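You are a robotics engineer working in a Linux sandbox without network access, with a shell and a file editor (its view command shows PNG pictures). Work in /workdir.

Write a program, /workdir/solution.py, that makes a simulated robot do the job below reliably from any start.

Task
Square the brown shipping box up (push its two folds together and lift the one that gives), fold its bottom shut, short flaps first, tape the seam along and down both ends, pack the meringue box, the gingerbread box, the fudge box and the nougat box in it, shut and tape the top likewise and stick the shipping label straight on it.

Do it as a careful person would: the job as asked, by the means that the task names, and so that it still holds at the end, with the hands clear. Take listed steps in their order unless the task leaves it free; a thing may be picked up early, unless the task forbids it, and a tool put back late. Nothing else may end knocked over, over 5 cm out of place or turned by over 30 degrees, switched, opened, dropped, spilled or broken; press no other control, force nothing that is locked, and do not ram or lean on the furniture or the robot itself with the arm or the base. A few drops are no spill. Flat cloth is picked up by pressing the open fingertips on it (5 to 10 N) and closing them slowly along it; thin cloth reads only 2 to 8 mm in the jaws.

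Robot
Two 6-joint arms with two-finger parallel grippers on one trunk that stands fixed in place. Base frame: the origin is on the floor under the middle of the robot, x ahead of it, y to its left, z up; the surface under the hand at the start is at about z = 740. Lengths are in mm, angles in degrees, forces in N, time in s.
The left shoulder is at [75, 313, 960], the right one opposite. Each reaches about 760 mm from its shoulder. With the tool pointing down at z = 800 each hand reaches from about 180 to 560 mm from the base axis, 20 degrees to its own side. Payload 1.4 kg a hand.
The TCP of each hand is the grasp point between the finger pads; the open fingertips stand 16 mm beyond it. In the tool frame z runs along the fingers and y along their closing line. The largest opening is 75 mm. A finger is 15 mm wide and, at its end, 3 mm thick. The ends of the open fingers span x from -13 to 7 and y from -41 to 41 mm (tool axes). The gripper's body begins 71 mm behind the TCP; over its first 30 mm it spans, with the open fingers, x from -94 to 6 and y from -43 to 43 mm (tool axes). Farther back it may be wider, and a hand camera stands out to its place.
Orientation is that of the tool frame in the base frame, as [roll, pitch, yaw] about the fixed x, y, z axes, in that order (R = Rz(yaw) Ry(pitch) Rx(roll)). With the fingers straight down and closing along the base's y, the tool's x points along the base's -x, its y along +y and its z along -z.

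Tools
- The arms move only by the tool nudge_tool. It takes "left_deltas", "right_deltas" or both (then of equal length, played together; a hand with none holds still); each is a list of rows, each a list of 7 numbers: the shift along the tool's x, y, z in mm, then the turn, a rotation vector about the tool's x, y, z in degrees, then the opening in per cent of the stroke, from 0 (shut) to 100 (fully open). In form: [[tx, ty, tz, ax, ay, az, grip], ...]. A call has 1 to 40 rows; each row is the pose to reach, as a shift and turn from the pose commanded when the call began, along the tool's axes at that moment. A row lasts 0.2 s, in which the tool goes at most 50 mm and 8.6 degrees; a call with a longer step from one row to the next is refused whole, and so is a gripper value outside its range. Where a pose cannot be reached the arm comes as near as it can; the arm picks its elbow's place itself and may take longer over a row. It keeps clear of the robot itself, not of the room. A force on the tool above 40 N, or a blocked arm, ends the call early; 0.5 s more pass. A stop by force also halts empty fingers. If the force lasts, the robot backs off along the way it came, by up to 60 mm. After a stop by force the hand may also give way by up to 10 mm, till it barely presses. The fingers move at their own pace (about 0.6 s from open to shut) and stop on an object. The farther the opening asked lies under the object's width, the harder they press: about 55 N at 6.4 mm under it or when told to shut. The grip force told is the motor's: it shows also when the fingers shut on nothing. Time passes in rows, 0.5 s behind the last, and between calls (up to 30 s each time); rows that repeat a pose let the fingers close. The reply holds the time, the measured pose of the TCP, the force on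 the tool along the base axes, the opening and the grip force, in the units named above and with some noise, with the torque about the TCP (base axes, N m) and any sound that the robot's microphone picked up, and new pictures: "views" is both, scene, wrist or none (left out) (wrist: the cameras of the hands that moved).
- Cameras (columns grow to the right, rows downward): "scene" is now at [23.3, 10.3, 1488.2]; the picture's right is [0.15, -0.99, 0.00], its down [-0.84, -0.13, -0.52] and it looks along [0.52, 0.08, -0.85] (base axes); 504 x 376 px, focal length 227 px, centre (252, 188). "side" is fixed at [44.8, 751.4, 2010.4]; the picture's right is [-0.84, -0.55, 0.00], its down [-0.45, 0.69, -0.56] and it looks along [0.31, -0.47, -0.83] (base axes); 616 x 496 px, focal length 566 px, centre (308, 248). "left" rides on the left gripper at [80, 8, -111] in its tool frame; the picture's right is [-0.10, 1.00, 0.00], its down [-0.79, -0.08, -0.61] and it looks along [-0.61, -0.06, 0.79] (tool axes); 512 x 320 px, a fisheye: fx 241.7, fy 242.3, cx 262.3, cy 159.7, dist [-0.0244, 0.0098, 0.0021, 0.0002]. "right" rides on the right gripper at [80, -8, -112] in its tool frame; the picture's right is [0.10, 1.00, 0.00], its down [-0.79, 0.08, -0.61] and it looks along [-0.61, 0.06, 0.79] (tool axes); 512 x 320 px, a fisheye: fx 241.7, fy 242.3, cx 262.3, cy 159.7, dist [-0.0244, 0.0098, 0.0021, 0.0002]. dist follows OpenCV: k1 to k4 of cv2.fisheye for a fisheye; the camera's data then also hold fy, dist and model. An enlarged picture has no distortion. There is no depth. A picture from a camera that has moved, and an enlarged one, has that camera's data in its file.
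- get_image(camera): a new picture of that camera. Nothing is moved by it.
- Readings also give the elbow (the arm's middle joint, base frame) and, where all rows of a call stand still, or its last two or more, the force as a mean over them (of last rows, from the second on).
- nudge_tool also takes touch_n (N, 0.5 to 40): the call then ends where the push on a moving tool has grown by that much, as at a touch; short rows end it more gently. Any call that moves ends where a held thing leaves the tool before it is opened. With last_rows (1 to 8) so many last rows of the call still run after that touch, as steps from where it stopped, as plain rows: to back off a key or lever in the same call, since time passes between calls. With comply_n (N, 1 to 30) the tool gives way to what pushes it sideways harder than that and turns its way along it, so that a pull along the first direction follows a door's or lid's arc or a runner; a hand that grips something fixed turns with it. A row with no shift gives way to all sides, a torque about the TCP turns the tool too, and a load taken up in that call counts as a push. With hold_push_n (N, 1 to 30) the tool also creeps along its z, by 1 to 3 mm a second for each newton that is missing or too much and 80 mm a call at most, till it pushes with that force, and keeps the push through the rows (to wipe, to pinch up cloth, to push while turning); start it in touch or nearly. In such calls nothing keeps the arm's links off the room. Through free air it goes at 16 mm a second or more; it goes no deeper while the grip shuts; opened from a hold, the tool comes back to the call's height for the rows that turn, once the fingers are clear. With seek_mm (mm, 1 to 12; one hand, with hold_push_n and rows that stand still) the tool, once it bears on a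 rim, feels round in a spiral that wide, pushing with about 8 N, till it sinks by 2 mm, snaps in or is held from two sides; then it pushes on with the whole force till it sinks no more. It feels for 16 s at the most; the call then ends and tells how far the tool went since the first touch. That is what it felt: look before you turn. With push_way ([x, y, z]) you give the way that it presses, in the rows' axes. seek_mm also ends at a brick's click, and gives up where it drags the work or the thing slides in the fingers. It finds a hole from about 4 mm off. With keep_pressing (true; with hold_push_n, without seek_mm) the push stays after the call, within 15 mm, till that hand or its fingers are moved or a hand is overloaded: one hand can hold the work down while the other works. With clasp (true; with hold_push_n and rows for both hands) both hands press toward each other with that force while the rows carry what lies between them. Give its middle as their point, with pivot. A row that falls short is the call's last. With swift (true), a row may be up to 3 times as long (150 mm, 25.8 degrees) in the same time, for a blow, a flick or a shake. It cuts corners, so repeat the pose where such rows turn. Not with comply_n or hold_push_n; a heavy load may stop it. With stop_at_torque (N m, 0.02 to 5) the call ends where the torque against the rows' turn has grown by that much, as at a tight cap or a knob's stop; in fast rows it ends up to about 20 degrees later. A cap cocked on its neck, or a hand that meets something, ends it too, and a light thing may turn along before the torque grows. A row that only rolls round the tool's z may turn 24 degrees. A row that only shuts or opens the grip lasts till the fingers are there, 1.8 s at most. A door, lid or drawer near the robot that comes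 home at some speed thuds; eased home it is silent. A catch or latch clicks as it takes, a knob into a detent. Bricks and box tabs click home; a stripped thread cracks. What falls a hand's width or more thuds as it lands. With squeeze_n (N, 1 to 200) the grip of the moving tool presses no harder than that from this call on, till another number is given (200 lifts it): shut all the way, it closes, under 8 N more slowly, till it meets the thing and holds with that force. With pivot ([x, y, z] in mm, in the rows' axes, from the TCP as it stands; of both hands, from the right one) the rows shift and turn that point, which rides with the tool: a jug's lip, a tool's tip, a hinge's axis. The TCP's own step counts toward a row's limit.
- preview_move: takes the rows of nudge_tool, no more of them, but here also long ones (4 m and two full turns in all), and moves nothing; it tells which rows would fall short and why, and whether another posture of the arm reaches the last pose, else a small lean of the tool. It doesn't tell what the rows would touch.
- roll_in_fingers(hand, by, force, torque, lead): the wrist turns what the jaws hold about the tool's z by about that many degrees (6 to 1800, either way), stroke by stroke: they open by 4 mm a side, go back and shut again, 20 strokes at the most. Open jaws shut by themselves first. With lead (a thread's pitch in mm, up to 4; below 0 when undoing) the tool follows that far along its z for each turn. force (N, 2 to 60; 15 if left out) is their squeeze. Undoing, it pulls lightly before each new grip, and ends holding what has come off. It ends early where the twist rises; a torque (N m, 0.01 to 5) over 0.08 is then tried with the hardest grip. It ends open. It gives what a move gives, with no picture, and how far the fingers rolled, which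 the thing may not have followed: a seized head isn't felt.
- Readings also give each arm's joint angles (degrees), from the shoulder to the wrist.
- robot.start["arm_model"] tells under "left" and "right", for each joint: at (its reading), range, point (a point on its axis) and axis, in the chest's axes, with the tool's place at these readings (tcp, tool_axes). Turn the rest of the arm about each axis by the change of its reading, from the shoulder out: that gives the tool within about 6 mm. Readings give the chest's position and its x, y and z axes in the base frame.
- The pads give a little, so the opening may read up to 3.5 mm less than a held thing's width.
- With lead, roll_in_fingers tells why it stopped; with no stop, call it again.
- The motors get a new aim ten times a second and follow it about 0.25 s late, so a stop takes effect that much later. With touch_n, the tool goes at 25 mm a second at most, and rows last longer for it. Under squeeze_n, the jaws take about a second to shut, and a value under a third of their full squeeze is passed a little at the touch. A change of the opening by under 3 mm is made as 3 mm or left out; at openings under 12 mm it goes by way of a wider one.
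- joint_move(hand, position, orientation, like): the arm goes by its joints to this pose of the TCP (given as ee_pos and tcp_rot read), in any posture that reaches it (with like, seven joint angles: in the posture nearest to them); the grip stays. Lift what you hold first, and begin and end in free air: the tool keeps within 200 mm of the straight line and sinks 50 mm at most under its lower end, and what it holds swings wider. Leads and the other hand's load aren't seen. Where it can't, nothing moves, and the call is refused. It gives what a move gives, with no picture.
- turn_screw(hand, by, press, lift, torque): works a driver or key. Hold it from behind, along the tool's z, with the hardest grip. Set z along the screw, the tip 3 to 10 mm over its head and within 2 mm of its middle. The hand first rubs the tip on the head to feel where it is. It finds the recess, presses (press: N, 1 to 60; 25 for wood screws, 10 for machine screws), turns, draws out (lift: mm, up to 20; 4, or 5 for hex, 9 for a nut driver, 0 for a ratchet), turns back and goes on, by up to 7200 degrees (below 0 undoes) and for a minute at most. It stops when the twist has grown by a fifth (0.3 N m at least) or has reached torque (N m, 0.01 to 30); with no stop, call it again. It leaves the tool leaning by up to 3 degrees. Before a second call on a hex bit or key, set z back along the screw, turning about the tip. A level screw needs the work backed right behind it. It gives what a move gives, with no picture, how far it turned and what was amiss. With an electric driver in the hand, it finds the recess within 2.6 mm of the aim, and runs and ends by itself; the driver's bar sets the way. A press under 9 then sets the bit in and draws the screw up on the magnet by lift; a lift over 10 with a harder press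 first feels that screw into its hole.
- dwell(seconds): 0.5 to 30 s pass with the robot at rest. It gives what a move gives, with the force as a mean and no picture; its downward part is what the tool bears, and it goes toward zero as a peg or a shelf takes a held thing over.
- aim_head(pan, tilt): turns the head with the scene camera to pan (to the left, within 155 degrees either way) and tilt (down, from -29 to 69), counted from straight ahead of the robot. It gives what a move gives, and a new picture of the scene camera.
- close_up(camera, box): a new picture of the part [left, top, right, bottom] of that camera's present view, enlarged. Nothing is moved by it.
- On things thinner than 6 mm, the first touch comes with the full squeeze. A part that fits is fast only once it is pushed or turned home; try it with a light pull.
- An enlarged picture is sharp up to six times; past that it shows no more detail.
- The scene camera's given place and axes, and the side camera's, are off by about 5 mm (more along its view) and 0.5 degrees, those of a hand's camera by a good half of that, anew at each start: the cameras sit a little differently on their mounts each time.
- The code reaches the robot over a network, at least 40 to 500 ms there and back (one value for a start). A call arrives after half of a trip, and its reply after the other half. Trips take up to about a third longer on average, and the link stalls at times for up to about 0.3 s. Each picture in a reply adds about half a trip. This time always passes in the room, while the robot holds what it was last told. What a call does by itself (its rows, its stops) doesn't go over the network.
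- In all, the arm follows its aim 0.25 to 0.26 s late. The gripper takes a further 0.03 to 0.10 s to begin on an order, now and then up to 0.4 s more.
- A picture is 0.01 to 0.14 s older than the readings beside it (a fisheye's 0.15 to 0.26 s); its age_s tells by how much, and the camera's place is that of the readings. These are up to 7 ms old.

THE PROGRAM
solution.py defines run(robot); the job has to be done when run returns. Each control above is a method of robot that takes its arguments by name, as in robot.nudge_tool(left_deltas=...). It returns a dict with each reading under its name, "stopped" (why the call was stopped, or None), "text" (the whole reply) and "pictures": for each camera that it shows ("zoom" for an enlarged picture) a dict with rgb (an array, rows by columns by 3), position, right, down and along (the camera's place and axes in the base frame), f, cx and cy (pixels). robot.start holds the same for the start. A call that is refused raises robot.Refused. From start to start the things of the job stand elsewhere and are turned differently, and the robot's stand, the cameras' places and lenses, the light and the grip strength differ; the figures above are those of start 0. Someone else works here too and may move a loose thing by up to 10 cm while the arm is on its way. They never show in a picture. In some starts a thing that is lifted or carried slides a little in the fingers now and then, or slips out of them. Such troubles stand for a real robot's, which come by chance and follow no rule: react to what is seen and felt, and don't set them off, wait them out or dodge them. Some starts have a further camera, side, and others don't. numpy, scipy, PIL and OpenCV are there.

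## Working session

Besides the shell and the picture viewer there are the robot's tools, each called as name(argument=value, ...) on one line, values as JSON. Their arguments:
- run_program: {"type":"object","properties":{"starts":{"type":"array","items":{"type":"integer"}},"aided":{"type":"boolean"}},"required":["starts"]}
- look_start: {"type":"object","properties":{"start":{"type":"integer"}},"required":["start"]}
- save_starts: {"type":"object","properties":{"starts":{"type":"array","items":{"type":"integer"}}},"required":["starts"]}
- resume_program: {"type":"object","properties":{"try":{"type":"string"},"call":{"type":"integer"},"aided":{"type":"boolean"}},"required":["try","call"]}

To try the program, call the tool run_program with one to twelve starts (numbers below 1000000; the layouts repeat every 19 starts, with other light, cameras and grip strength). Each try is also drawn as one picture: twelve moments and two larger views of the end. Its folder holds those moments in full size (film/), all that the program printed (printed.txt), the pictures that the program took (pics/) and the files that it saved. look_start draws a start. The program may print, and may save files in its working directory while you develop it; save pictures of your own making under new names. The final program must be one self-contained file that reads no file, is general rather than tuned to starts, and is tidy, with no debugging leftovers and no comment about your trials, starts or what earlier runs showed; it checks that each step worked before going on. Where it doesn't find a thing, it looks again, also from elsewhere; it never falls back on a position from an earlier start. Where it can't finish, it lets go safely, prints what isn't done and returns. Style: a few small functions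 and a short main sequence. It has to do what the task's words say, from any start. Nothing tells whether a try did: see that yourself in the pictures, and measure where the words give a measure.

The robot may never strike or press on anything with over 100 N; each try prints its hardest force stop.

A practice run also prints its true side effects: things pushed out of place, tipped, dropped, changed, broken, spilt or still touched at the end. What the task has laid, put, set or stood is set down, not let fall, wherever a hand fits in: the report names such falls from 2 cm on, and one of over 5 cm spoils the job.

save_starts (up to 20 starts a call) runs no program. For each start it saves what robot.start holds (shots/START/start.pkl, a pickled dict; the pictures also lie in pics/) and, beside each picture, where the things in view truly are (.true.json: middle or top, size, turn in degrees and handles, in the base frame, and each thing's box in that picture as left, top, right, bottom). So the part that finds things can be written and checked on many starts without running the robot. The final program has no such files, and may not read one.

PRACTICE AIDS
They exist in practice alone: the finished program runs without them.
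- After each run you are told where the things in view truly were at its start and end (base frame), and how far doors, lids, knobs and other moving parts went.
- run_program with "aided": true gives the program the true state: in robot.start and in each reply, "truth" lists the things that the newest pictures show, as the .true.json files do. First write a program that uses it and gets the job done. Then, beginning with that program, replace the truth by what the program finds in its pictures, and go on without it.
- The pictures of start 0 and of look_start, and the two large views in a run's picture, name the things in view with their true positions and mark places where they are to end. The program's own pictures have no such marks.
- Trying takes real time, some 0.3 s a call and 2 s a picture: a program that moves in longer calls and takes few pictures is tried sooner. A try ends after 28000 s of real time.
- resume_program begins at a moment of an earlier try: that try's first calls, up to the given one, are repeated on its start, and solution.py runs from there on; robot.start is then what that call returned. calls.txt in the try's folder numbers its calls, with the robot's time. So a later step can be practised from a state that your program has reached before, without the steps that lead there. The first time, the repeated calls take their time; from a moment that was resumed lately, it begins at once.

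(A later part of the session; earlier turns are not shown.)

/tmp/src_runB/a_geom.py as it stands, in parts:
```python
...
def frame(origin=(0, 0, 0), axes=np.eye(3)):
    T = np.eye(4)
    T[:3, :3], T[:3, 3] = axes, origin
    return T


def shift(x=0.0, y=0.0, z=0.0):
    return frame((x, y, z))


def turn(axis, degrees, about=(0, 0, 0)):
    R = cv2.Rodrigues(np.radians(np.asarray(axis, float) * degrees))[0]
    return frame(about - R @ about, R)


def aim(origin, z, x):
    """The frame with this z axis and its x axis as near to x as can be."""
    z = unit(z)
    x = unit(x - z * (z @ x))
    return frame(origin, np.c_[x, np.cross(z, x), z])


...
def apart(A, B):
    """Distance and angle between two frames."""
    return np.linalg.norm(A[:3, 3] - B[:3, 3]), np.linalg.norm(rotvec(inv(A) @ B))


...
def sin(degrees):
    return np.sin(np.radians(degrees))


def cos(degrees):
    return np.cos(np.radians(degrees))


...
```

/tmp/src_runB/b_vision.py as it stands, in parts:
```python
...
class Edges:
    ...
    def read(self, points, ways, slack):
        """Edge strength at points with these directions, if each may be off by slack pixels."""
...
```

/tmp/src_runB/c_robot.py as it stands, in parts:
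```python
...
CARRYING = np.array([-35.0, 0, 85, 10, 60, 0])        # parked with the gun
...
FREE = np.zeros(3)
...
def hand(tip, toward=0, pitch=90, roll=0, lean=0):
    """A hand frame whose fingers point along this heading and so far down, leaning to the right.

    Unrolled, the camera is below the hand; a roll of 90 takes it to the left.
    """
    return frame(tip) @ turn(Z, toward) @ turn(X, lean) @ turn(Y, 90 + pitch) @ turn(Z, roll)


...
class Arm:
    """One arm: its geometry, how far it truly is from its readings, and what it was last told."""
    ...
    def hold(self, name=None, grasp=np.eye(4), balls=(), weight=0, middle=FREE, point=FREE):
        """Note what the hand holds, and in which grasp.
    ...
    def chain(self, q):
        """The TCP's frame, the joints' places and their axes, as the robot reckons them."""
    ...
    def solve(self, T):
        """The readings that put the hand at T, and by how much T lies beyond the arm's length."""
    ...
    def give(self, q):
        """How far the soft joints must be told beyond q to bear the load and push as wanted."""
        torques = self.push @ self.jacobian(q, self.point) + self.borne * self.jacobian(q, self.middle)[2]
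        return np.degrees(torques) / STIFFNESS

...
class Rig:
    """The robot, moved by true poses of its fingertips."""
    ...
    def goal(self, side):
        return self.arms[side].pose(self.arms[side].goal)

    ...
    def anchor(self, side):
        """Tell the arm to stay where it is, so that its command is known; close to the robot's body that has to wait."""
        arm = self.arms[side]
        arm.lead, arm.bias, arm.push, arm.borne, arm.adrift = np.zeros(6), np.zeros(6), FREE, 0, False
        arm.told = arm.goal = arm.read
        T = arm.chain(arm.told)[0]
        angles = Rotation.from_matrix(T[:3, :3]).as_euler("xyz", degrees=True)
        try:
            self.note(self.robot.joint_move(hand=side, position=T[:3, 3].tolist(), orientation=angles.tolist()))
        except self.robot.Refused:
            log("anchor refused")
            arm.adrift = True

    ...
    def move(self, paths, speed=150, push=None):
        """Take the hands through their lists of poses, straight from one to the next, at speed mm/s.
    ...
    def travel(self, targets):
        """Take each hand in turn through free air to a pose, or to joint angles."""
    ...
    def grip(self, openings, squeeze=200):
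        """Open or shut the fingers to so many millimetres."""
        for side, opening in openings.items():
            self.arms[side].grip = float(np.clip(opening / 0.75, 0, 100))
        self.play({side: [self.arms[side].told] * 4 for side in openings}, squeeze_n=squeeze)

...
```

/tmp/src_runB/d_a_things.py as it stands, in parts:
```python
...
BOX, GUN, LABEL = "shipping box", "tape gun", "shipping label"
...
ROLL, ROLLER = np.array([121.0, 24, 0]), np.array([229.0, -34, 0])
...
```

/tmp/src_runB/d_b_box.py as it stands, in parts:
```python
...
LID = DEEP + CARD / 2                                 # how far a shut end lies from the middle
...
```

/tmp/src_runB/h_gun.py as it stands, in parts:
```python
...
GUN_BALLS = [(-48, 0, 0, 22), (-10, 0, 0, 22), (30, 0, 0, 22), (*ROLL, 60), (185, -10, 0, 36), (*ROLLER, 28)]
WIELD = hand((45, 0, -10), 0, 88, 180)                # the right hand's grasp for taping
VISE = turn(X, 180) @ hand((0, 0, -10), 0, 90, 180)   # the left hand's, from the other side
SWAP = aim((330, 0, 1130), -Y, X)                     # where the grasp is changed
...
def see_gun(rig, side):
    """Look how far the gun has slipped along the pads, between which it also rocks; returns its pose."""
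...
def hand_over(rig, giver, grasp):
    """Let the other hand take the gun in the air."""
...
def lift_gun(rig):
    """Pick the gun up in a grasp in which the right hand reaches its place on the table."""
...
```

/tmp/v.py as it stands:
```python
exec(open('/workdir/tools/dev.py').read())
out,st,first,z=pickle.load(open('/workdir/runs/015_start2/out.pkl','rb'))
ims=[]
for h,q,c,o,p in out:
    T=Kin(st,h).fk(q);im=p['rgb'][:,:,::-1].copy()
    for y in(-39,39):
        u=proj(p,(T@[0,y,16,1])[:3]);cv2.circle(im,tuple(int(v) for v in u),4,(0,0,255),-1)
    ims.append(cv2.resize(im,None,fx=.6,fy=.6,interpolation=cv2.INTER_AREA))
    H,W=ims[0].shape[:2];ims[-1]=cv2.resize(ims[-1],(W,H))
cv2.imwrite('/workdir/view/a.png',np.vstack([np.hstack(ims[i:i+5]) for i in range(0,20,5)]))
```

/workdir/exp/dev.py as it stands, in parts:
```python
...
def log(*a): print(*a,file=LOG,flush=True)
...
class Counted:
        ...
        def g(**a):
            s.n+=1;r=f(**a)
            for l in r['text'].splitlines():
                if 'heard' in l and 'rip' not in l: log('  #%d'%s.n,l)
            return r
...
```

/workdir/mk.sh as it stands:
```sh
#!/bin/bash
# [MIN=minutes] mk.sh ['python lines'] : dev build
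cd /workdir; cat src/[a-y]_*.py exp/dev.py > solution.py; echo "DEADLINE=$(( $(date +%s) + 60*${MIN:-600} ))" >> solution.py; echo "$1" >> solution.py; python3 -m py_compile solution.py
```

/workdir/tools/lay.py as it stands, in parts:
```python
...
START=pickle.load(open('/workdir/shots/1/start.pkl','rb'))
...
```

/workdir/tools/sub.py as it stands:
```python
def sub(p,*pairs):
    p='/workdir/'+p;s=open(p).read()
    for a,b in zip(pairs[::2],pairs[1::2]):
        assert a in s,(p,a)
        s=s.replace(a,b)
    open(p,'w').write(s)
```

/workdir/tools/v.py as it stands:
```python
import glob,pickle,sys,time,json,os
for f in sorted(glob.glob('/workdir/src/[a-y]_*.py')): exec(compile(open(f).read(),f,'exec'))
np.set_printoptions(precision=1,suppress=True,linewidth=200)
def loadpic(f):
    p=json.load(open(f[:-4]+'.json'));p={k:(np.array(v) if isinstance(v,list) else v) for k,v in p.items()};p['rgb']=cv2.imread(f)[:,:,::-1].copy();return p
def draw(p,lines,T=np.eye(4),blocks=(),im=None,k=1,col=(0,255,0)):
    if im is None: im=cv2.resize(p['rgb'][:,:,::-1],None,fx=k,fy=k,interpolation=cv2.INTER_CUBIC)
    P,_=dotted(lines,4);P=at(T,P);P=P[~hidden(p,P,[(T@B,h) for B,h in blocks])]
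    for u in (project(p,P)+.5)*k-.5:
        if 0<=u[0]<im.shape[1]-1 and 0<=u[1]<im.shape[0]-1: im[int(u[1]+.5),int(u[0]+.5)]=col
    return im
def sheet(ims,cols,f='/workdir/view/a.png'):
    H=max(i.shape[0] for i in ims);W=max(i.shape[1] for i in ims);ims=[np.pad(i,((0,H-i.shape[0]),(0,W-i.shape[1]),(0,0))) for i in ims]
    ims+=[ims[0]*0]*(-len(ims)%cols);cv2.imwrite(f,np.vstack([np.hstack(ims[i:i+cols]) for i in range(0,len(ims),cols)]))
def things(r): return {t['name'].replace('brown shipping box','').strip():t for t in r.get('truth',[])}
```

```bash
cd /workdir; cat tools/lay.py | head -30; cat > /tmp/g1.py <<'E'
exec(open('/workdir/tools/lay.py').read())
def gap(side,T,grasp,name):
    a=Arm(START,side);a.hold(GUN,grasp,GUN_BALLS,5.3,(100,8,0),ROLLER);a.borne=5.3
    q=a.solve(T)[0] if np.ndim(T)==2 else T;g=a.give(q)
    print(name,side,q.round(),g.round(1),np.round(apart(a.chain(q)[0],a.chain(q+g)[0]),1))
lift=hand((38,0,-10),0,72)
gap('left',SWAP@VISE,VISE,'vise');gap('left',SWAP@shift(-8)@VISE,shift(-8)@VISE,'vise-8')
gap('right',SWAP@lift,lift,'lift');gap('right',SWAP@WIELD,WIELD,'wield');gap('right',CARRYING,WIELD,'carry')
for x in(400,560):gap('right',shift(x,-250,800)@lift,lift,'table')
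for z in(871,792):
  seam=shift(442,0,z)@turn(Z,67)@shift(z=LID)@turn(Z,90)
  for s,zz,sl in((-148,-68,97),(-161,10,97),(-95,21,97),(140,16,47)):
    gap('right',seam@aim((s,0,zz),Y,(-cos(sl),0,-sin(sl)))@frame(-ROLLER)@WIELD,WIELD,'tape')
E
python3 /tmp/g1.py; grep -h -B1 -A1 "blocked" runs/111_start{3,11,36}/log.txt | grep STOP | cut -c1-300 | head
```

```text
exec(open('/workdir/tools/v.py').read())
def log(*a): pass
FL={0:(466,5,-29),1:(478,100,0),2:(366,55,7),3:(444,-25,11),4:(378,-50,0),5:(374,-71,28),6:(359,-114,-29),7:(514,104,-13),8:(426,-157,13),9:(438,53,-34),10:(271,66,8),11:(428,50,0),12:(447,-40,16),13:(347,32,-1),14:(466,-9,17),15:(428,50,0),16:(486,-31,-4),17:(469,-58,16),18:(378,50,0)}
def truth(n):
    T={}
    for f in glob.glob(f'/workdir/shots/{n}/pics/*.true.json'):
        d=json.load(open(f))
        for t in (d if isinstance(d,list) else d['things']): T[t['name']]=t
    return T
START=pickle.load(open('/workdir/shots/1/start.pkl','rb'))
ARM={h:Arm(START,h) for h in HANDS}
def bench(n): return shift(*FL[n][:2],TABLE)@turn(Z,FL[n][2])
vise left [ 29. -16. 139. -33.  29. -90.] [ 0.  -1.7 -2.  -7.2 -0.  -3.6] [53.  14.2]
vise-8 left [ 30. -18. 140. -33.  30. -90.] [ 0.  -1.7 -2.  -7.4 -0.  -3.8] [54.3 14.6]
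lift right [ 23.  -2. 128. -36.  41.  90.] [ 0.  -1.7 -1.7 -5.4 -0.  -0.5] [36.1  9.1]
wield right [ 26.  -7. 133. -35.  28. -90.] [ 0.  -1.7 -1.8 -6.2  0.  -2.5] [47.7 11.9]
carry right [-35.   0.  85.  10.  60.   0.] [ 0.  -1.7 -1.7 -5.5 -0.2 -0.1] [48.9  9.1]
table right [  8.  27. 113.  23.  92.   7.] [ 0.  -1.6 -1.2 -2.5  0.1  0.1] [28.3  5.3]
table right [ 5. 62. 50. 50. 92.  5.] [ 0.  -2.2 -1.3 -2.5 -0.   0.1] [36.7  6.1]
tape right [  7.  42.  78. -25.  30.   3.] [ 0.  -2.2 -1.5 -3.9 -0.3  0.1] [42.6  7.5]
tape right [ 6. 42. 58. -7. 29.  3.] [ 0.  -2.2 -1.5 -3.9 -0.3  0.1] [43.4  7.5]
tape right [ 10.  27.  80. -14.  33.   4.] [ 0.  -2.  -1.6 -4.1 -0.2  0.1] [41.9  7.6]
tape right [ 76. -17. 138. -30. 100. -43.] [ 0.  -1.5 -1.8 -5.8  0.1 -1.9] [49.9  9. ]
tape right [  7.  49.  84. -39.  30.   3.] [ 0.  -2.2 -1.4 -3.9 -0.3  0.1] [41.9  7.4]
tape right [  6.  45.  73. -23.  29.   3.] [ 0.  -2.2 -1.5 -3.9 -0.3  0.1] [43.1  7.5]
tape right [ 10.  31.  93. -30.  33.   4.] [ 0.  -2.  -1.5 -4.1 -0.2  0.1] [41.2  7.6]
tape right [ 76.  -6. 150. -53. 100. -43.] [ 0.  -1.5 -1.6 -5.8  0.1 -1.9] [47.2  8.8]
STOP stopped in row 1 (right hand): the arm was blocked; the commanded pose is now the measured one [] [(array([ 31.7, -16. , 138.6, -31.1,  31.6, -90. ]), array([-0.4,  0.7,  0.1, -1.1, -0.3, -0.3]), [0.5, 0.6, -0.4]), (array([ 27.3, -13.3, 134.9, -36.5,  31.5, -94.5]), array([ 0.3, -2.6, -2.8, -5.
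STOP stopped in row 1 (right hand): the arm was blocked; the commanded pose is now the measured one [] [(array([ 27.2, -13.3, 134.7, -36. ,  31.9, -93.9]), array([ 0.1, -1.6, -1.9, -6.7,  0. , -3.2]), [-1.0, -1.1, 0.1])]
STOP stopped in row 1 (right hand): the arm was blocked; the commanded pose is now the measured one [] [(array([ 27.1, -13.3, 134.8, -35.6,  31.9, -93.2]), array([-0.1, -1.7, -1.8, -6.7, -0. , -3.3]), [-0.6, -0.2, 0.4])]
STOP stopped in row 1 (right hand): the arm was blocked; the commanded pose is now the measured one [] [(array([ 27.2, -13.2, 134.8, -35.2,  31.9, -92.4]), array([ 0.1, -1.6, -1.8, -6.7, -0. , -3.1]), [-0.5, 0.2, 0.6])]
STOP stopped in row 1 (right hand): the arm was blocked; the commanded pose is now the measured one [] [(array([ 27.1, -13.2, 134.8, -34.8,  31.9, -91.8]), array([ 0. , -1.6, -1.8, -6.7, -0.1, -3.2]), [-0.4, -0.3, -0.6])]
STOP stopped in row 1 (right hand): the arm was blocked; the commanded pose is now the measured one [] [(array([ 27.1, -13.2, 134.8, -34.4,  31.9, -91.1]), array([ 0.1, -1.6, -1.8, -6.6,  0. , -3.2]), [-1.0, 0.1, 0.2])]
STOP stopped in row 1 (right hand): the arm was blocked; the commanded pose is now the measured one [] [(array([ 27. , -13.2, 134.8, -34.1,  31.8, -90.4]), array([-0.1, -1.6, -1.8, -6.6, -0.1, -3.1]), [0.4, -0.4, -0.1])]
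STOP stopped in row 1 (right hand): the arm was blocked; the commanded pose is now the measured one [] [(array([ 27.1, -13.2, 134.8, -33.8,  31.8, -89.8]), array([ 0.1, -1.6, -1.8, -6.6, -0.1, -3.3]), [-0.9, 0.9, -0.1])]
STOP stopped in row 1 (right hand): the arm was blocked; the commanded pose is now the measured one [] [(array([ 27. , -13.2, 134.8, -33.5,  31.8, -89. ]), array([-0.1, -1.6, -1.8, -6.6, -0.1, -3.1]), [-1.3, -0.8, -0.9])]
STOP stopped in row 1 (right hand): the arm was blocked; the commanded pose is now the measured one [] [(array([ 27.1, -13.2, 134.8, -33.2,  31.8, -88.4]), array([ 0.1, -1.6, -1.8, -6.5, -0.1, -3.1]), [-0.6, 1.0, 0.0])]
```

```bash
cd /workdir; cat > /tmp/e.py <<'E'
exec(open('/workdir/tools/sub.py').read())
sub('src/c_robot.py','''        arm.lead, arm.bias, arm.push, arm.borne, arm.adrift = np.zeros(6), np.zeros(6), FREE, 0, False
        arm.told = arm.goal = arm.read
''','''        arm.lead, arm.bias, arm.push, arm.adrift = np.zeros(6), np.zeros(6), FREE, False
        arm.goal, arm.told = arm.read, arm.read + arm.give(arm.read)
''')
E
python3 /tmp/e.py; ls cache | tr '\n' ' '
cat > exp/blk.py <<'E'
_play=Rig.play
def gapof(a): return np.round(apart(a.chain(a.told)[0],a.chain(a.read)[0]),1)
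def play(g,commands,**o):
    before={h:(gapof(g.arms[h]),g.arms[h].told,g.arms[h].read) for h in commands}
    try: _play(g,commands,**o);res='ok'
    except Miss as m: res='BLOCK';raise
    finally:
        for h in commands:
            a=g.arms[h]
            if a.thing: log('   play',res,h,len(commands[h]),'gap',before[h][0],gapof(a),'cmd',np.round(apart(a.chain(before[h][1])[0],a.chain(commands[h][-1])[0]),1),'moved',np.round(apart(a.chain(before[h][2])[0],a.chain(a.read)[0]),1),'off',a.told-a.read)
Rig.play=play
def blk(g):
    L,R=g.arms['left'],g.arms['right']
    lift_gun(g);g.travel({"right": SWAP @ R.grasp});see_gun(g,'right')
    try: hand_over(g,'right',shift(-8)@VISE)
    except Miss as m:
        log('MISS',m)
        if R.thing is None: g.grip({'right':60});g.move({'right': g.goal('right') @ shift(z=-65)}, 80)
    for j,amp,n in [(3,0,10)]+[(3,a,n) for n in(2,8) for a in(-.5,-1,-2,-4,1,4)]+[(1,-1,2),(1,-1,8),(1,-3,2),(5,2,2),(5,-2,2),(0,1,2),(4,2,2)]:
        log('test',j,amp,n)
        try:
            g.move({'left':[shift(z=20)@SWAP@L.grasp,SWAP@L.grasp]})
            q=L.told+amp*np.eye(6)[j]
            g.play({'left':[q]*2 if n==2 else np.linspace(L.told,q,n+1)[1:]})
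        except Miss as m: log('MISS',m)
    raise SystemExit
EXP={n:(3,blk) for n in(45,51,55,38)}
E
./mk.sh "$(cat exp/blk.py)"
```

```text
0_left.npy 0_right.npy 10_left.npy 10_right.npy 11_left.npy 11_right.npy 12_left.npy 12_right.npy 13_left.npy 13_right.npy 14_left.npy 14_right.npy 15_left.npy 15_right.npy 16_left.npy 16_right.npy 17_left.npy 17_right.npy 18_left.npy 18_right.npy 19_left.npy 19_right.npy 1_left.npy 1_right.npy 25_left.npy 25_right.npy 27_left.npy 27_right.npy 29_left.npy 29_right.npy 2_left.npy 2_right.npy 36_left.npy 36_right.npy 38_left.npy 38_right.npy 3_left.npy 3_right.npy 40_left.npy 40_right.npy 42_left.npy 42_right.npy 43_left.npy 43_right.npy 45_left.npy 45_right.npy 47_left.npy 47_right.npy 4_left.npy 4_right.npy 50_left.npy 50_right.npy 51_left.npy 51_right.npy 52_left.npy 52_right.npy 53_left.npy 53_right.npy 54_left.npy 54_right.npy 55_left.npy 55_right.npy 5_left.npy 5_right.npy 6_left.npy 6_right.npy 7_left.npy 7_right.npy 8_left.npy 8_right.npy 9_left.npy 9_right.npy 
```

run_program(starts=[45,55], aided=true)

```text
start 45: the program ran to its end; ended at 148 s after 91 calls; force stops 0; side effects: order gun is still touched; order gun does not stay where it was left; picture: runs/114_start45/film.png
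truly, at the start (base frame, mm): meringue box middle [358.0, 310.0, 761.0], turned -98.0 degrees; brown shipping box inside top [488.0, 192.0, 823.0], turned -102.0 degrees; gingerbread box middle [444.0, 474.0, 757.0], turned 68.0 degrees; fudge box middle [325.0, -419.0, 755.0], turned 121.0 degrees; nougat box middle [454.0, -434.0, 754.0], turned 166.0 degrees; shipping label middle [564.0, 388.0, 815.0], turned -98.0 degrees; brown shipping box left bottom flap middle [453.0, 231.0, 748.0], turned to 0.0 degrees (shut 90.0, open 0.0); brown shipping box front bottom flap middle [442.0, 202.0, 742.0], turned to 0.0 degrees (shut 90.0, open 0.0); short toadstool stem middle [398.0, -620.0, 777.0], turned -90.0 degrees; label feeder middle [590.0, 384.0, 777.0], turned -98.0 degrees; brown shipping box left wall middle [538.0, 212.0, 748.0], turned to 2.0 degrees (shut 90.0, open 0.0); chocolate fir middle [498.0, -620.0, 795.0], turned -90.0 degrees; tall toadstool stem middle [448.0, -670.0, 788.0], turned -90.0 degrees; red tape gun middle [470.0, -204.0, 769.0], turned 18.0 degrees; brown shipping box back bottom flap middle [408.0, 46.0, 751.0], turned to 0.0 degrees (shut 90.0, open 0.0); brown shipping box left top flap middle [623.0, 193.0, 748.0], turned to 0.0 degrees (shut 90.0, open 0.0)
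truly, at the end (base frame, mm): meringue box middle [358.0, 310.0, 761.0], turned -98.0 degrees; brown shipping box inside top [488.0, 192.0, 823.0], turned -102.0 degrees; gingerbread box middle [444.0, 474.0, 757.0], turned 68.0 degrees; fudge box middle [325.0, -419.0, 755.0], turned 121.0 degrees; nougat box middle [454.0, -434.0, 754.0], turned 166.0 degrees; shipping label middle [564.0, 388.0, 815.0], turned -98.0 degrees; red tape gun middle [418.0, -5.0, 1150.0], turned 0.0 degrees; brown shipping box back bottom flap middle [408.0, 46.0, 751.0], turned to 0.0 degrees (shut 90.0, open 0.0); brown shipping box right bottom flap middle [405.0, 16.0, 745.0], turned to -0.0 degrees (shut 90.0, open 0.0); brown shipping box right wall middle [490.0, -3.0, 745.0], turned to 2.0 degrees (shut 90.0, open 0.0); brown shipping box back wall middle [497.0, 27.0, 751.0], turned to 178.0 degrees (shut 90.0, open 0.0)
truly, parts that move: brown shipping box left bottom flap turns from 90 (shut) to 0 (open) degrees: 0 at the start, 0 to 0 on the way, 0 at the end; brown shipping box front bottom flap turns from 90 (shut) to 0 (open) degrees: 0 at the start, 0 to 0 on the way, 0 at the end; brown shipping box left wall turns from 90 (shut) to 0 (open) degrees: 2 at the start, 2 to 2 on the way, 2 at the end; brown shipping box back bottom flap turns from 90 (shut) to 0 (open) degrees: 0 at the start, 0 to 0 on the way, 0 at the end; brown shipping box left top flap turns from 90 (shut) to 0 (open) degrees: 0 at the start, 0 to 0 on the way, 0 at the end; brown shipping box right wall turns from 90 (shut) to 0 (open) degrees: 2 at the start, 2 to 2 on the way, 2 at the end; brown shipping box right bottom flap turns from 90 (shut) to 0 (open) degrees: -0 at the start, -0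 to -0 on the way, -0 at the end; brown shipping box right top flap turns from 90 (shut) to 0 (open) degrees: -0 at the start, -0 to -0 on the way, -0 at the end

start 55: the program ran to its end; ended at 177 s after 94 calls; force stops 0; side effects: order gun is still touched; picture: runs/114_start55/film.png
truly, at the start (base frame, mm): brown shipping box middle [447.0, 18.0, 742.0], turned -74.0 degrees; meringue box middle [383.0, 218.0, 761.0], turned 115.0 degrees; brown shipping box inside top [404.0, 6.0, 823.0], turned -74.0 degrees; gingerbread box middle [445.0, 365.0, 757.0], turned -175.0 degrees; fudge box middle [447.0, -463.0, 755.0], turned -12.0 degrees; nougat box middle [394.0, -558.0, 754.0], turned -71.0 degrees; shipping label middle [609.0, 227.0, 815.0], turned -103.0 degrees; brown shipping box back bottom flap middle [403.0, -160.0, 751.0], turned to 0.0 degrees (shut 90.0, open 0.0); brown shipping box right bottom flap middle [415.0, -188.0, 745.0], turned to -0.0 degrees (shut 90.0, open 0.0); brown shipping box back wall middle [491.0, -135.0, 751.0], turned to 178.0 degrees (shut 90.0, open 0.0); brown shipping box right wall middle [500.0, -164.0, 745.0], turned to 2.0 degrees (shut 90.0, open 0.0); brown shipping box front bottom flap middle [359.0, -7.0, 742.0], turned to 0.0 degrees (shut 90.0, open 0.0); brown shipping box left bottom flap middle [355.0, 23.0, 748.0], turned to 0.0 degrees (shut 90.0, open 0.0); brown shipping box back top flap middle [579.0, -110.0, 751.0], turned to 0.0 degrees (shut 90.0, open 0.0); brown shipping box right top flap middle [584.0, -140.0, 745.0], turned to -0.0 degrees (shut 90.0, open 0.0); brown shipping box left wall middle [439.0, 47.0, 748.0], turned to 2.0 degrees (shut 90.0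, open 0.0)
truly, at the end (base frame, mm): brown shipping box middle [447.0, 18.0, 742.0], turned -74.0 degrees; meringue box middle [383.0, 218.0, 761.0], turned 115.0 degrees; brown shipping box inside top [404.0, 6.0, 823.0], turned -74.0 degrees; gingerbread box middle [445.0, 365.0, 757.0], turned -175.0 degrees; fudge box middle [447.0, -463.0, 755.0], turned -12.0 degrees; nougat box middle [394.0, -558.0, 754.0], turned -71.0 degrees; shipping label middle [609.0, 227.0, 815.0], turned -103.0 degrees; red tape gun middle [413.0, 0.0, 1104.0], turned 0.0 degrees; brown shipping box left bottom flap middle [355.0, 23.0, 748.0], turned to 0.0 degrees (shut 90.0, open 0.0); brown shipping box front bottom flap middle [359.0, -7.0, 742.0], turned to 0.0 degrees (shut 90.0, open 0.0); brown shipping box left wall middle [439.0, 47.0, 748.0], turned to 2.0 degrees (shut 90.0, open 0.0); brown shipping box back bottom flap middle [403.0, -160.0, 751.0], turned to 0.0 degrees (shut 90.0, open 0.0); brown shipping box left top flap middle [523.0, 71.0, 748.0], turned to 0.0 degrees (shut 90.0, open 0.0); brown shipping box right bottom flap middle [415.0, -188.0, 745.0], turned to -0.0 degrees (shut 90.0, open 0.0); brown shipping box back wall middle [491.0, -135.0, 751.0], turned to 178.0 degrees (shut 90.0, open 0.0); brown shipping box front top flap middle [535.0, 44.0, 742.0], turned to 0.0 degrees (shut 90.0, open 0.0)
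truly, parts that move: brown shipping box back bottom flap turns from 90 (shut) to 0 (open) degrees: 0 at the start, 0 to 0 on the way, 0 at the end; brown shipping box right bottom flap turns from 90 (shut) to 0 (open) degrees: -0 at the start, -0 to -0 on the way, -0 at the end; brown shipping box back wall turns from 90 (shut) to 0 (open) degrees: 178 at the start, 178 to 178 on the way, 178 at the end; brown shipping box right wall turns from 90 (shut) to 0 (open) degrees: 2 at the start, 2 to 2 on the way, 2 at the end; brown shipping box front bottom flap turns from 90 (shut) to 0 (open) degrees: 0 at the start, 0 to 0 on the way, 0 at the end; brown shipping box left bottom flap turns from 90 (shut) to 0 (open) degrees: 0 at the start, 0 to 0 on the way, 0 at the end; brown shipping box back top flap turns from 90 (shut) to 0 (open) degrees: 0 at the start, 0 to 0 on the way, 0 at the end; brown shipping box right top flap turns from 90 (shut) to 0 (open) degrees: -0 at the start, -0 to -0 on the way, -0 at the end
```

```bash
cd /workdir; grep -E "play|test" runs/114_start45/log.txt | cut -c1-150 | sed 's/   play //'; echo; grep -E "BLOCK" runs/114_start55/log.txt | cut -c1-150 | head -20;  grep -E "play ok left" runs/114_start55/log.txt | cut -c1-150 | head -24
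```

```text
ok right 5 gap [7.8 0.6] [18.1  3. ] cmd [14.1  2.6] moved [0.9 0.1] off [ 0.2  0.4 -1.6 -1.8  0.3  0.3]
ok right 5 gap [18.1  3. ] [30.5  5.4] cmd [14.2  2.6] moved [1.2 0.2] off [ 0.2 -0.4 -2.  -2.9 -0.1  0.3]
ok right 14 gap [30.5  5.4] [33.   6.1] cmd [135.5   0.1] moved [119.2   0.6] off [ 0.4 -2.8 -2.1 -1.2 -0.1  0.8]
ok right 20 gap [33.   6.1] [43.4  9.7] cmd [327.9  92.6] moved [321.2  90.5] off [ 0.2 -3.2  0.3 -7.8 -1.3  1.5]
ok right 3 gap [39.8  9.5] [38.1  9.6] cmd [12.2  3.6] moved [6.  1.3] off [-0.4 -3.   0.1 -6.7  1.   0.2]
ok right 2 gap [38.1  9.6] [36.5  9.3] cmd [4.8 0.3] moved [6.1 0.1] off [-0.4 -2.6 -0.2 -6.7  0.9  0.3]
ok right 2 gap [36.5  9.3] [34.   8.8] cmd [8.5 0.3] moved [1.9 0.4] off [-0.4 -0.8 -1.8 -6.2  0.7  0.1]
ok right 2 gap [34.   8.8] [25.9  7.6] cmd [8.3 2.2] moved [0.6 0.3] off [-0.4 -0.4 -1.9 -4.3 -0.8 -1.1]
ok right 2 gap [25.9  7.6] [24.1  7.4] cmd [3.6 0.8] moved [1.6 0.6] off [-0.3 -0.1 -1.9 -4.5 -0.5 -1.1]
ok left 5 gap [11.9  2.3] [36.8  9. ] cmd [27.2  7.3] moved [2.3 0.5] off [-0.2 -1.5 -2.1 -2.5 -0.5 -3.1]
BLOCK left 5 gap [36.8  9. ] [53.5 14.6] cmd [27.3  7.3] moved [1. 1.] off [ 0.  -1.8 -1.8 -7.4  0.  -4. ]
test 3 0 10
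ok left 3 gap [52.8 14.5] [36.7 12.7] cmd [14.1  2.9] moved [5. 1.] off [-0.2 -0.4 -0.  -9.3 -0.7 -3.3]
ok left 10 gap [36.7 12.7] [36.9 12.7] cmd [0. 0.] moved [0.4 0.1] off [-0.2 -0.4 -0.2 -8.9 -0.7 -3.5]
test 3 -0.5 2
ok left 4 gap [36.9 12.7] [42.  13.8] cmd [0.1 0. ] moved [5.1 1.1] off [-0.  -0.7 -0.5 -9.1 -0.3 -3.8]
ok left 2 gap [42.  13.8] [39.  12.9] cmd [1.7 0.5] moved [4.7 1.4] off [-0.  -0.7 -0.5 -8.2 -0.4 -3.8]
test 3 -1 2
ok left 4 gap [39.  12.9] [40.2 13.7] cmd [1.7 0.5] moved [3.  1.3] off [-0.  -0.5 -0.3 -9.4 -0.4 -3.8]
ok left 2 gap [40.2 13.7] [41.3 13.8] cmd [3.4 1. ] moved [2.3 0.9] off [-0.  -0.6 -0.4 -9.3 -0.4 -3.8]
test 3 -2 2
ok left 4 gap [41.3 13.8] [41.6 13.9] cmd [3.4 1. ] moved [4.2 1.1] off [-0.  -0.2 -0.7 -9.5 -0.4 -3.8]
ok left 2 gap [41.6 13.9] [40.1 13.3] cmd [6.7 2. ] moved [8.2 2.6] off [-0.  -0.3 -0.7 -8.9 -0.4 -3.7]
test 3 -4 2
ok left 4 gap [40.1 13.3] [41.1 13.4] cmd [6.7 2. ] moved [7.7 2.1] off [-0.  -0.7 -0.6 -8.6 -0.4 -3.8]
ok left 2 gap [41.1 13.4] [41.4 13.2] cmd [13.4  4. ] moved [13.1  4.2] off [-0.  -0.7 -0.8 -8.3 -0.4 -3.7]
test 3 1 2
ok left 4 gap [41.4 13.2] [39.7 13.7] cmd [13.4  4. ] moved [11.8  4.5] off [-0.  -0.2 -0.4 -9.6 -0.4 -3.8]
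ok left 2 gap [39.7 13.7] [38.1 12.6] cmd [3.4 1. ] moved [1.8 0.1] off [-0.  -0.5 -0.7 -7.9 -0.4 -3.8]
test 3 4 2
ok left 4 gap [38.1 12.6] [42.7 13.9] cmd [3.4 1. ] moved [1.4 0.3] off [-0.  -0.7 -0.6 -9.1 -0.4 -3.8]
ok left 2 gap [42.7 13.9] [33.3 11.1] cmd [13.4  4. ] moved [4.1 1.2] off [-0.1 -0.7 -0.6 -6.3 -0.4 -3.8]
test 3 -0.5 8
ok left 4 gap [33.3 11.1] [41.1 13.5] cmd [13.4  4. ] moved [5.7 1.6] off [-0.  -0.6 -0.6 -8.8 -0.4 -3.8]
ok left 8 gap [41.1 13.5] [41.1 13.3] cmd [1.7 0.5] moved [1.7 0.7] off [-0.  -0.7 -0.7 -8.4 -0.4 -3.8]
test 3 -1 8
ok left 4 gap [41.1 13.3] [39.5 13.4] cmd [1.7 0.5] moved [1.4 0.6] off [ 0.1 -0.2 -0.6 -9.1 -0.3 -3.8]
ok left 8 gap [39.5 13.4] [40.2 13.3] cmd [3.4 1. ] moved [2.8 1.1] off [-0.  -0.4 -0.7 -8.7 -0.4 -3.8]
test 3 -2 8
ok left 4 gap [40.2 13.3] [40.4 13.8] cmd [3.4 1. ] moved [3.7 1.5] off [-0.1 -0.2 -0.5 -9.6 -0.4 -3.8]
ok left 8 gap [40.4 13.8] [38.1 12.6] cmd [6.7 2. ] moved [9.3 3.2] off [-0.  -0.6 -0.6 -7.9 -0.4 -3.8]
test 3 -4 8
ok left 4 gap [38.1 12.6] [38.4 13.5] cmd [6.7 2. ] moved [7.1 2.9] off [-0.1 -0.4 -0.1 -9.5 -0.4 -3.8]
ok left 8 gap [38.4 13.5] [41.6 13.8] cmd [13.4  4. ] moved [10.3  3.7] off [-0.  -0.5 -0.5 -9.4 -0.4 -3.7]
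test 3 1 8
ok left 4 gap [41.6 13.8] [41.8 13.4] cmd [13.4  4. ] moved [13.8  3.6] off [-0.  -0.3 -1.1 -8.5 -0.4 -3.8]
ok left 8 gap [41.8 13.4] [39.7 12.6] cmd [3.4 1. ] moved [1.4 0.2] off [-0.1 -0.5 -1.1 -7.5 -0.4 -3.8]
test 3 4 8
ok left 4 gap [39.7 12.6] [41.4 13.8] cmd [3.4 1. ] moved [2.2 0.2] off [-0.  -0.5 -0.5 -9.3 -0.4 -3.8]
ok left 8 gap [41.4 13.8] [29.9  9.8] cmd [13.4  4. ] moved [2. 0.] off [-0.  -0.6 -0.9 -4.8 -0.4 -3.8]
test 1 -1 2
ok left 4 gap [29.9  9.8] [39.9 13.8] cmd [13.4  4. ] moved [3.5 0. ] off [ 0.1 -0.4 -0.2 -9.7 -0.3 -3.8]
ok left 2 gap [39.9 13.8] [46.3 14.5] cmd [7.2 1. ] moved [0.3 0.3] off [ 0.1 -1.4 -0.4 -9.2 -0.3 -3.8]
test 1 -1 8
ok left 4 gap [46.3 14.5] [40.2 13.8] cmd [7.2 1. ] moved [0.7 0.3] off [-0.  -0.4 -0.3 -9.6 -0.4 -3.8]
ok left 8 gap [40.2 13.8] [43.6 13.6] cmd [7.2 1. ] moved [3.3 1.2] off [-0.1 -1.3 -0.6 -8.2 -0.4 -3.8]
test 1 -3 2
ok left 4 gap [43.6 13.6] [40.9 13.9] cmd [7.2 1. ] moved [3.9 1.3] off [-0.1 -0.4 -0.4 -9.6 -0.4 -3.8]
ok left 2 gap [40.9 13.9] [52.7 15.2] cmd [21.5  3. ] moved [8.3 1.7] off [-0.  -2.5 -0.5 -8.7 -0.4 -3.8]
test 5 2 2
ok left 4 gap [52.7 15.2] [41.3 13.6] cmd [21.5  3. ] moved [9.  1.4] off [-0.  -0.8 -0.4 -8.9 -0.4 -3.8]
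ok left 2 gap [41.3 13.6] [40.1 12.5] cmd [1.5 2. ] moved [0.4 1. ] off [-0.  -0.9 -0.5 -8.3 -0.4 -3.1]
test 5 -2 2
ok left 4 gap [40.1 12.5] [40.6 14.2] cmd [1.5 2. ] moved [1.7 0.3] off [-0.  -0.4 -0.5 -9.1 -0.4 -4.6]
ok left 2 gap [40.6 14.2] [40.6 14.1] cmd [1.5 2. ] moved [1.6 2.1] off [-0.  -0.5 -0.7 -8.4 -0.3 -4.9]
test 0 1 2
ok left 4 gap [40.6 14.1] [41.  13.2] cmd [1.5 2. ] moved [2.2 1. ] off [-0.1 -0.2 -0.7 -9.5 -0.4 -3.1]
ok left 2 gap [41.  13.2] [39.5 12.3] cmd [6.7 1. ] moved [4.3 1.1] off [ 0.3 -0.5 -0.8 -8.2 -0.4 -3.1]
test 4 2 2
ok left 4 gap [39.5 12.3] [41.3 13.6] cmd [6.7 1. ] moved [3.6 1.3] off [-0.3 -0.7 -0.4 -9.2 -0.3 -3.6]
ok left 2 gap [41.3 13.6] [40.9 12.7] cmd [6. 2.] moved [2.6 1.3] off [-0.3 -0.7 -0.8 -8.   0.8 -3.5]

   play BLOCK left 4 gap [42.7 13.8] [61.5 16.1] cmd [0. 0.] moved [33.6  9.9] off [ 0.  -1.8 -2.  -8.8 -0.1 -4. ]
   play BLOCK left 4 gap [47.5 14.6] [63.1 16.6] cmd [3.5 1. ] moved [33.8 10.3] off [ 0.  -1.9 -2.  -9.2 -0.1 -4.1]
   play BLOCK left 4 gap [63.1 16.6] [62.5 16.2] cmd [15.7  7.5] moved [3.8 0.7] off [ 0.1 -1.9 -2.  -8.9 -0.1 -4. ]
   play BLOCK left 4 gap [62.5 16.2] [62.7 16.3] cmd [15.5  7.9] moved [3.6 1.2] off [ 0.  -2.  -2.  -8.8 -0.1 -4.1]
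   play BLOCK left 4 gap [62.7 16.3] [63.  16.6] cmd [11.8  6.7] moved [4.2 1.1] off [ 0.  -1.8 -2.  -9.3 -0.  -4.1]
   play BLOCK left 4 gap [63.  16.6] [60.8 15.9] cmd [13.9  7.5] moved [2.2 0.5] off [ 0.  -1.8 -2.  -8.7 -0.1 -4. ]
   play BLOCK left 4 gap [60.8 15.9] [63.  16.6] cmd [14.3  7.6] moved [2.  0.4] off [ 0.  -1.8 -2.  -9.3 -0.  -4.1]
   play BLOCK left 8 gap [42.3 14.2] [63.3 16.6] cmd [7.2 2. ] moved [26.6  7.4] off [ 0.1 -1.9 -2.  -9.1  0.  -4.1]
   play BLOCK left 4 gap [63.3 16.6] [61.9 16.2] cmd [6.4 5.1] moved [7.5 2.4] off [ 0.  -1.9 -2.  -8.8 -0.  -4.1]
   play BLOCK left 4 gap [61.9 16.2] [60.6 15.9] cmd [14.   7.8] moved [3.9 1.3] off [ 0.  -1.8 -2.  -8.6 -0.  -4.1]
   play BLOCK left 4 gap [60.6 15.9] [66.9 17.4] cmd [11.5  6.9] moved [3.7 0.4] off [ 0.  -2.1 -2.2 -9.3  0.  -4.4]
   play BLOCK left 4 gap [66.9 17.4] [64.4 16.9] cmd [8.4 5.2] moved [3.6 0.5] off [ 0.1 -2.  -2.1 -9.  -0.1 -4.4]
   play BLOCK left 4 gap [64.4 16.9] [64.1 16.6] cmd [9.3 6. ] moved [3.2 0.4] off [ 0.1 -2.  -2.1 -9.  -0.  -4.1]
   play BLOCK left 4 gap [64.1 16.6] [62.3 16.3] cmd [12.1  6.6] moved [0.9 0.5] off [ 0.  -1.8 -2.  -9.1 -0.  -4. ]
   play BLOCK left 4 gap [62.3 16.3] [63.1 16.5] cmd [14.8  7.3] moved [7.4 1.6] off [ 0.1 -2.  -2.1 -8.6 -0.  -4.4]
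   play BLOCK left 4 gap [63.1 16.5] [63.6 16.5] cmd [6.7 5.6] moved [3.7 0.6] off [ 0.  -2.1 -2.1 -8.6 -0.  -4.3]
   play BLOCK left 4 gap [63.6 16.5] [63.7 16.8] cmd [9.7 6. ] moved [2.5 0.9] off [ 0.1 -1.9 -2.  -9.2 -0.  -4.3]
   play BLOCK left 4 gap [63.7 16.8] [61.7 16.2] cmd [9.6 6.6] moved [2.5 0.3] off [ 0.  -1.8 -2.  -8.9 -0.  -4.1]
   play ok left 5 gap [12.5  3.1] [16.9  4.1] cmd [28.1  7.3] moved [0.5 0.4] off [ 0.6 -0.5 -0.3 -2.8 -0.2 -0.4]
   play ok left 5 gap [16.9  4.1] [43.1 10.8] cmd [28.3  7.3] moved [1.8 0.5] off [ 0.6 -1.2 -1.1 -6.8 -0.3 -2. ]
   play ok left 3 gap [43.9 11.7] [42.6 14.1] cmd [8.1 5.7] moved [9.  3.1] off [-0.  -0.6 -0.3 -9.1 -0.5 -4.7]
   play ok left 10 gap [42.6 14.1] [42.7 13.8] cmd [0. 0.] moved [0.  0.3] off [-0.  -0.7 -0.5 -8.5 -0.5 -4.7]
   play ok left 4 gap [61.5 16.1] [45.4 14.5] cmd [11.4  7.1] moved [26.9  8.6] off [-0.1 -0.7 -1.  -8.2 -0.6 -5.1]
   play ok left 2 gap [45.4 14.5] [47.5 14.6] cmd [3.5 1. ] moved [1.6 0.9] off [-0.  -0.7 -1.  -8.9 -0.5 -4.5]
   play ok left 4 gap [63.  16.6] [42.3 14.2] cmd [13.4  7.3] moved [34.5  9.6] off [-0.  -0.7  0.  -9.5  0.2 -4.5]
```

```bash
cd /workdir; awk '/== 10 pack/{p=1} p' runs/113_start45/log.txt | grep -vE "^search|^easiest 0 " | head -60 | cut -c1-260; ls runs/113_start45/s | tail -14 | tr '\n' ' '
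```

```text
== 10 pack call 939 t=1930 23:31 cpu 117
flaps (0, 0, 9, 0) [407.5   0.7 792.5] 87.5 0.5
easiest 7 35 8.1
settle left 1 11 [ 0.5  0.5 -2.6  3.8 -0.5 -0.8] [ 1.   2.2 -3.6  2.7 -0.1  0.2]
MISS pack something is in the way of the left hand
== None withdraw call 943 t=1944 23:31 cpu 119
#944 miss! | btf=6 bw=90 fbf=90 lw=90 rbf=90 rw=90 | in [410.0, -7.0, 748.0] 177.0 | tips [372.4 -82.  944. ] [ 259.4 -495.  1006.1] | F [-7 11 -4] [ 4 -4  3]
flaps (0, 0, 6, 0) [407.2  -1.1 792.5] 87.4 0.49
easiest 7 35 8.1
#966 moved! | btf=6 bw=90 fbf=90 lw=90 rbf=90 rw=90 | in [409.0, 35.0, 752.0] 104.0 | tips [320.8  39.4 893.9] [ 257.9 -495.4 1005.7] | F [0 0 3] [ 2 -1  1]
flaps (0, 0, 6, 3) [405.7  41.  792.5] 14.7 0.55
easiest 7 35 8.1
found meringue box [304.9 319.1 740. ] 67.8 0.77
confirm meringue box [ 0.6 -0.1] 0.81 [ 0.8 -0.1] 0.8
settle left 1 8 [ 0.3 -1.   1.1  0.7 -0.1  0.4] [ 2.4 -2.7  1.3  0.8 -0.8  2.7]
confirm shipping box [0.1 0.1] 0.54 [0.2 0.2] 0.54
settle left 2 7 [ 0.  -0.5 -0.4  0.5 -0.1 -0.2] [ 1.5 -2.1  0.2 -0.8  0.8  1.4]
settle left 3 7 [ 0.  -0.5 -0.4  0.4 -0.1 -0. ] [ 1.5 -2.7 -1.6  1.1  0.8  0.3]
#1009 down! 0.7 | bbf=89 btf=3 bw=90 fbf=90 lbf=90 lw=90 rbf=90 | in [412.0, 34.0, 749.0] 105.0 | tips [458.1 -15.2 774.7] [ 257.4 -495.8 1006.2] | F [ 0 -1  6] [ 0 -1  0]
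== 11 pack call 1012 t=2072 23:34 cpu 125
flaps (0, 0, 3, 3) [411.5  42.  792.5] 15.1 0.53
easiest 7 35 8.1
found gingerbread box [439.  477.9 740. ] 67.5 0.62
confirm gingerbread box [ 2.6 -1.8] 0.71 [ 2.5 -1.6] 0.71
confirm shipping box [ 1.2 -1.4] 0.54 [ 1.2 -1.3] 0.54
#1053 down! 0.3 | bbf=89 btf=3 bw=91 fbf=90 lbf=90 lw=89 rbf=90 | in [414.0, 34.0, 749.0] 105.0 | tips [394.1 -34.7 766.3] [ 257.6 -496.3 1006.7] | F [-1  0  5] [ 0 -1  0]
== 12 pack call 1056 t=2142 23:35 cpu 129
flaps (0, 0, 3, 3) [409.9  41.2 792.5] 15.1 0.54
easiest 7 35 8.1
found fudge box [ 323.7 -411.3  740. ] 120.9 0.56
easiest 1 [57, 0, 180] 0.1
confirm fudge box [ 0.3 -0. ] 0.9 [ 0.3 -0. ] 0.9
easiest 2 10 3.2
confirm shipping box [ 0.3 -0.3] 0.54 [ 0.3 -0.4] 0.54
#1097 down! 4.6 | bbf=89 btf=3 bw=91 fbf=90 lbf=90 rbf=90 rw=89 | in [414.0, 34.0, 749.0] 105.0 | tips [266.1 484.  994.7] [356.2  96.7 767.6] | F [3 2 2] [-3 -3  4]
== 13 pack call 1100 t=2216 23:36 cpu 132
flaps (-3, 0, 3, 0) [406.8  41.7 792.5] 15.9 0.53
easiest 7 35 8.1
found nougat box [ 452.2 -425.   740. ] 166.4 0.69
easiest 1 [57, 0, 180] 0.1
confirm nougat box [ 1.3 -1.7] 0.89 [ 1.2 -1.8] 0.89
easiest 1 5 1.6
confirm shipping box [0.  0.1] 0.54 [-0.   0.2] 0.54
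#1141 down! 8.4 | bbf=89 btf=3 bw=91 fbf=90 lbf=90 rbf=90 rw=89 | in [410.0, 35.0, 749.0] 106.0 | tips [264.3 483.8 995.2] [428.6 119.6 771.4] | F [0 0 0] [-2 -2  5]
== 14 fold_short call 1144 t=2288 23:38 cpu 136
flaps (-3, 0, 3, 0) [406.9  41.9 792.5] 15.7 0.54
easiest 7 35 8.1
confirm shipping box [0.2 0. ] 0.54 [0. 0.] 0.54
STOP stopped in row 3 (left hand): the force on the tool passed its limit at 44 N (the readings are from after the stop); the commanded pose is now the measured one [] [(array([ 25.3,   9.1, 135.7,  -3.2,  83.5,  50. ]), array([  5.6,   6.7,   3.1, -17.5,  -6.
MISS fold_short stopped in row 3 (left hand): the force on the tool passed its limit at 44 N (the readings are from after the stop); the commanded pose is now the measured one
== None withdraw call 1166 t=2323 23:38 cpu 140
#1167 miss! | btf=3 lbf=90 ltf=2 lw=89 rbf=90 rtf=2 rw=89 | in [413.0, 35.0, 748.0] 107.0 | tips [360.8 154.6 837.4] [452.1 -67.7 848. ] | F [-1  2  1] [0 0 0]
flaps (0, 3, 3, 3) [407.8  48.  792.5] 16.1 0.53
easiest 7 35 8.1
confirm shipping box [ 0.2 -0. ] 0.54 [0.1 0.3] 0.54
STOP stopped in row 4 (left hand): the force on the tool passed its limit at 42 N (the readings are from after the stop); the commanded pose is now the measured one [] [(array([ 24.4,   6.4, 134.8,   0.4,  83.2,  49.5]), array([  4.7,   6.3,   1.7, -14.3,  -7.
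MISS fold_short stopped in row 4 (left hand): the force on the tool passed its limit at 42 N (the readings are from after the stop); the commanded pose is now the measured one
== None withdraw call 1194 t=2378 23:39 cpu 144
#1195 miss! | btf=3 lbf=90 ltf=2 lw=89 rbf=90 rtf=2 rw=89 | in [411.0, 42.0, 748.0] 106.0 | tips [365.7 156.3 840.1] [447.7 -62.1 849.8] | F [-1  1  2] [ 0  1 -1]
flaps (0, 0, 3, 3) [407.   54.2 792.5] 15.4 0.54
0931.png 0944.png 0966.png 1009.png 1053.png 1097.png 1141.png 1167.png 1195.png 1223.png 1251.png 1266.png 1292.png 1319.png 
```

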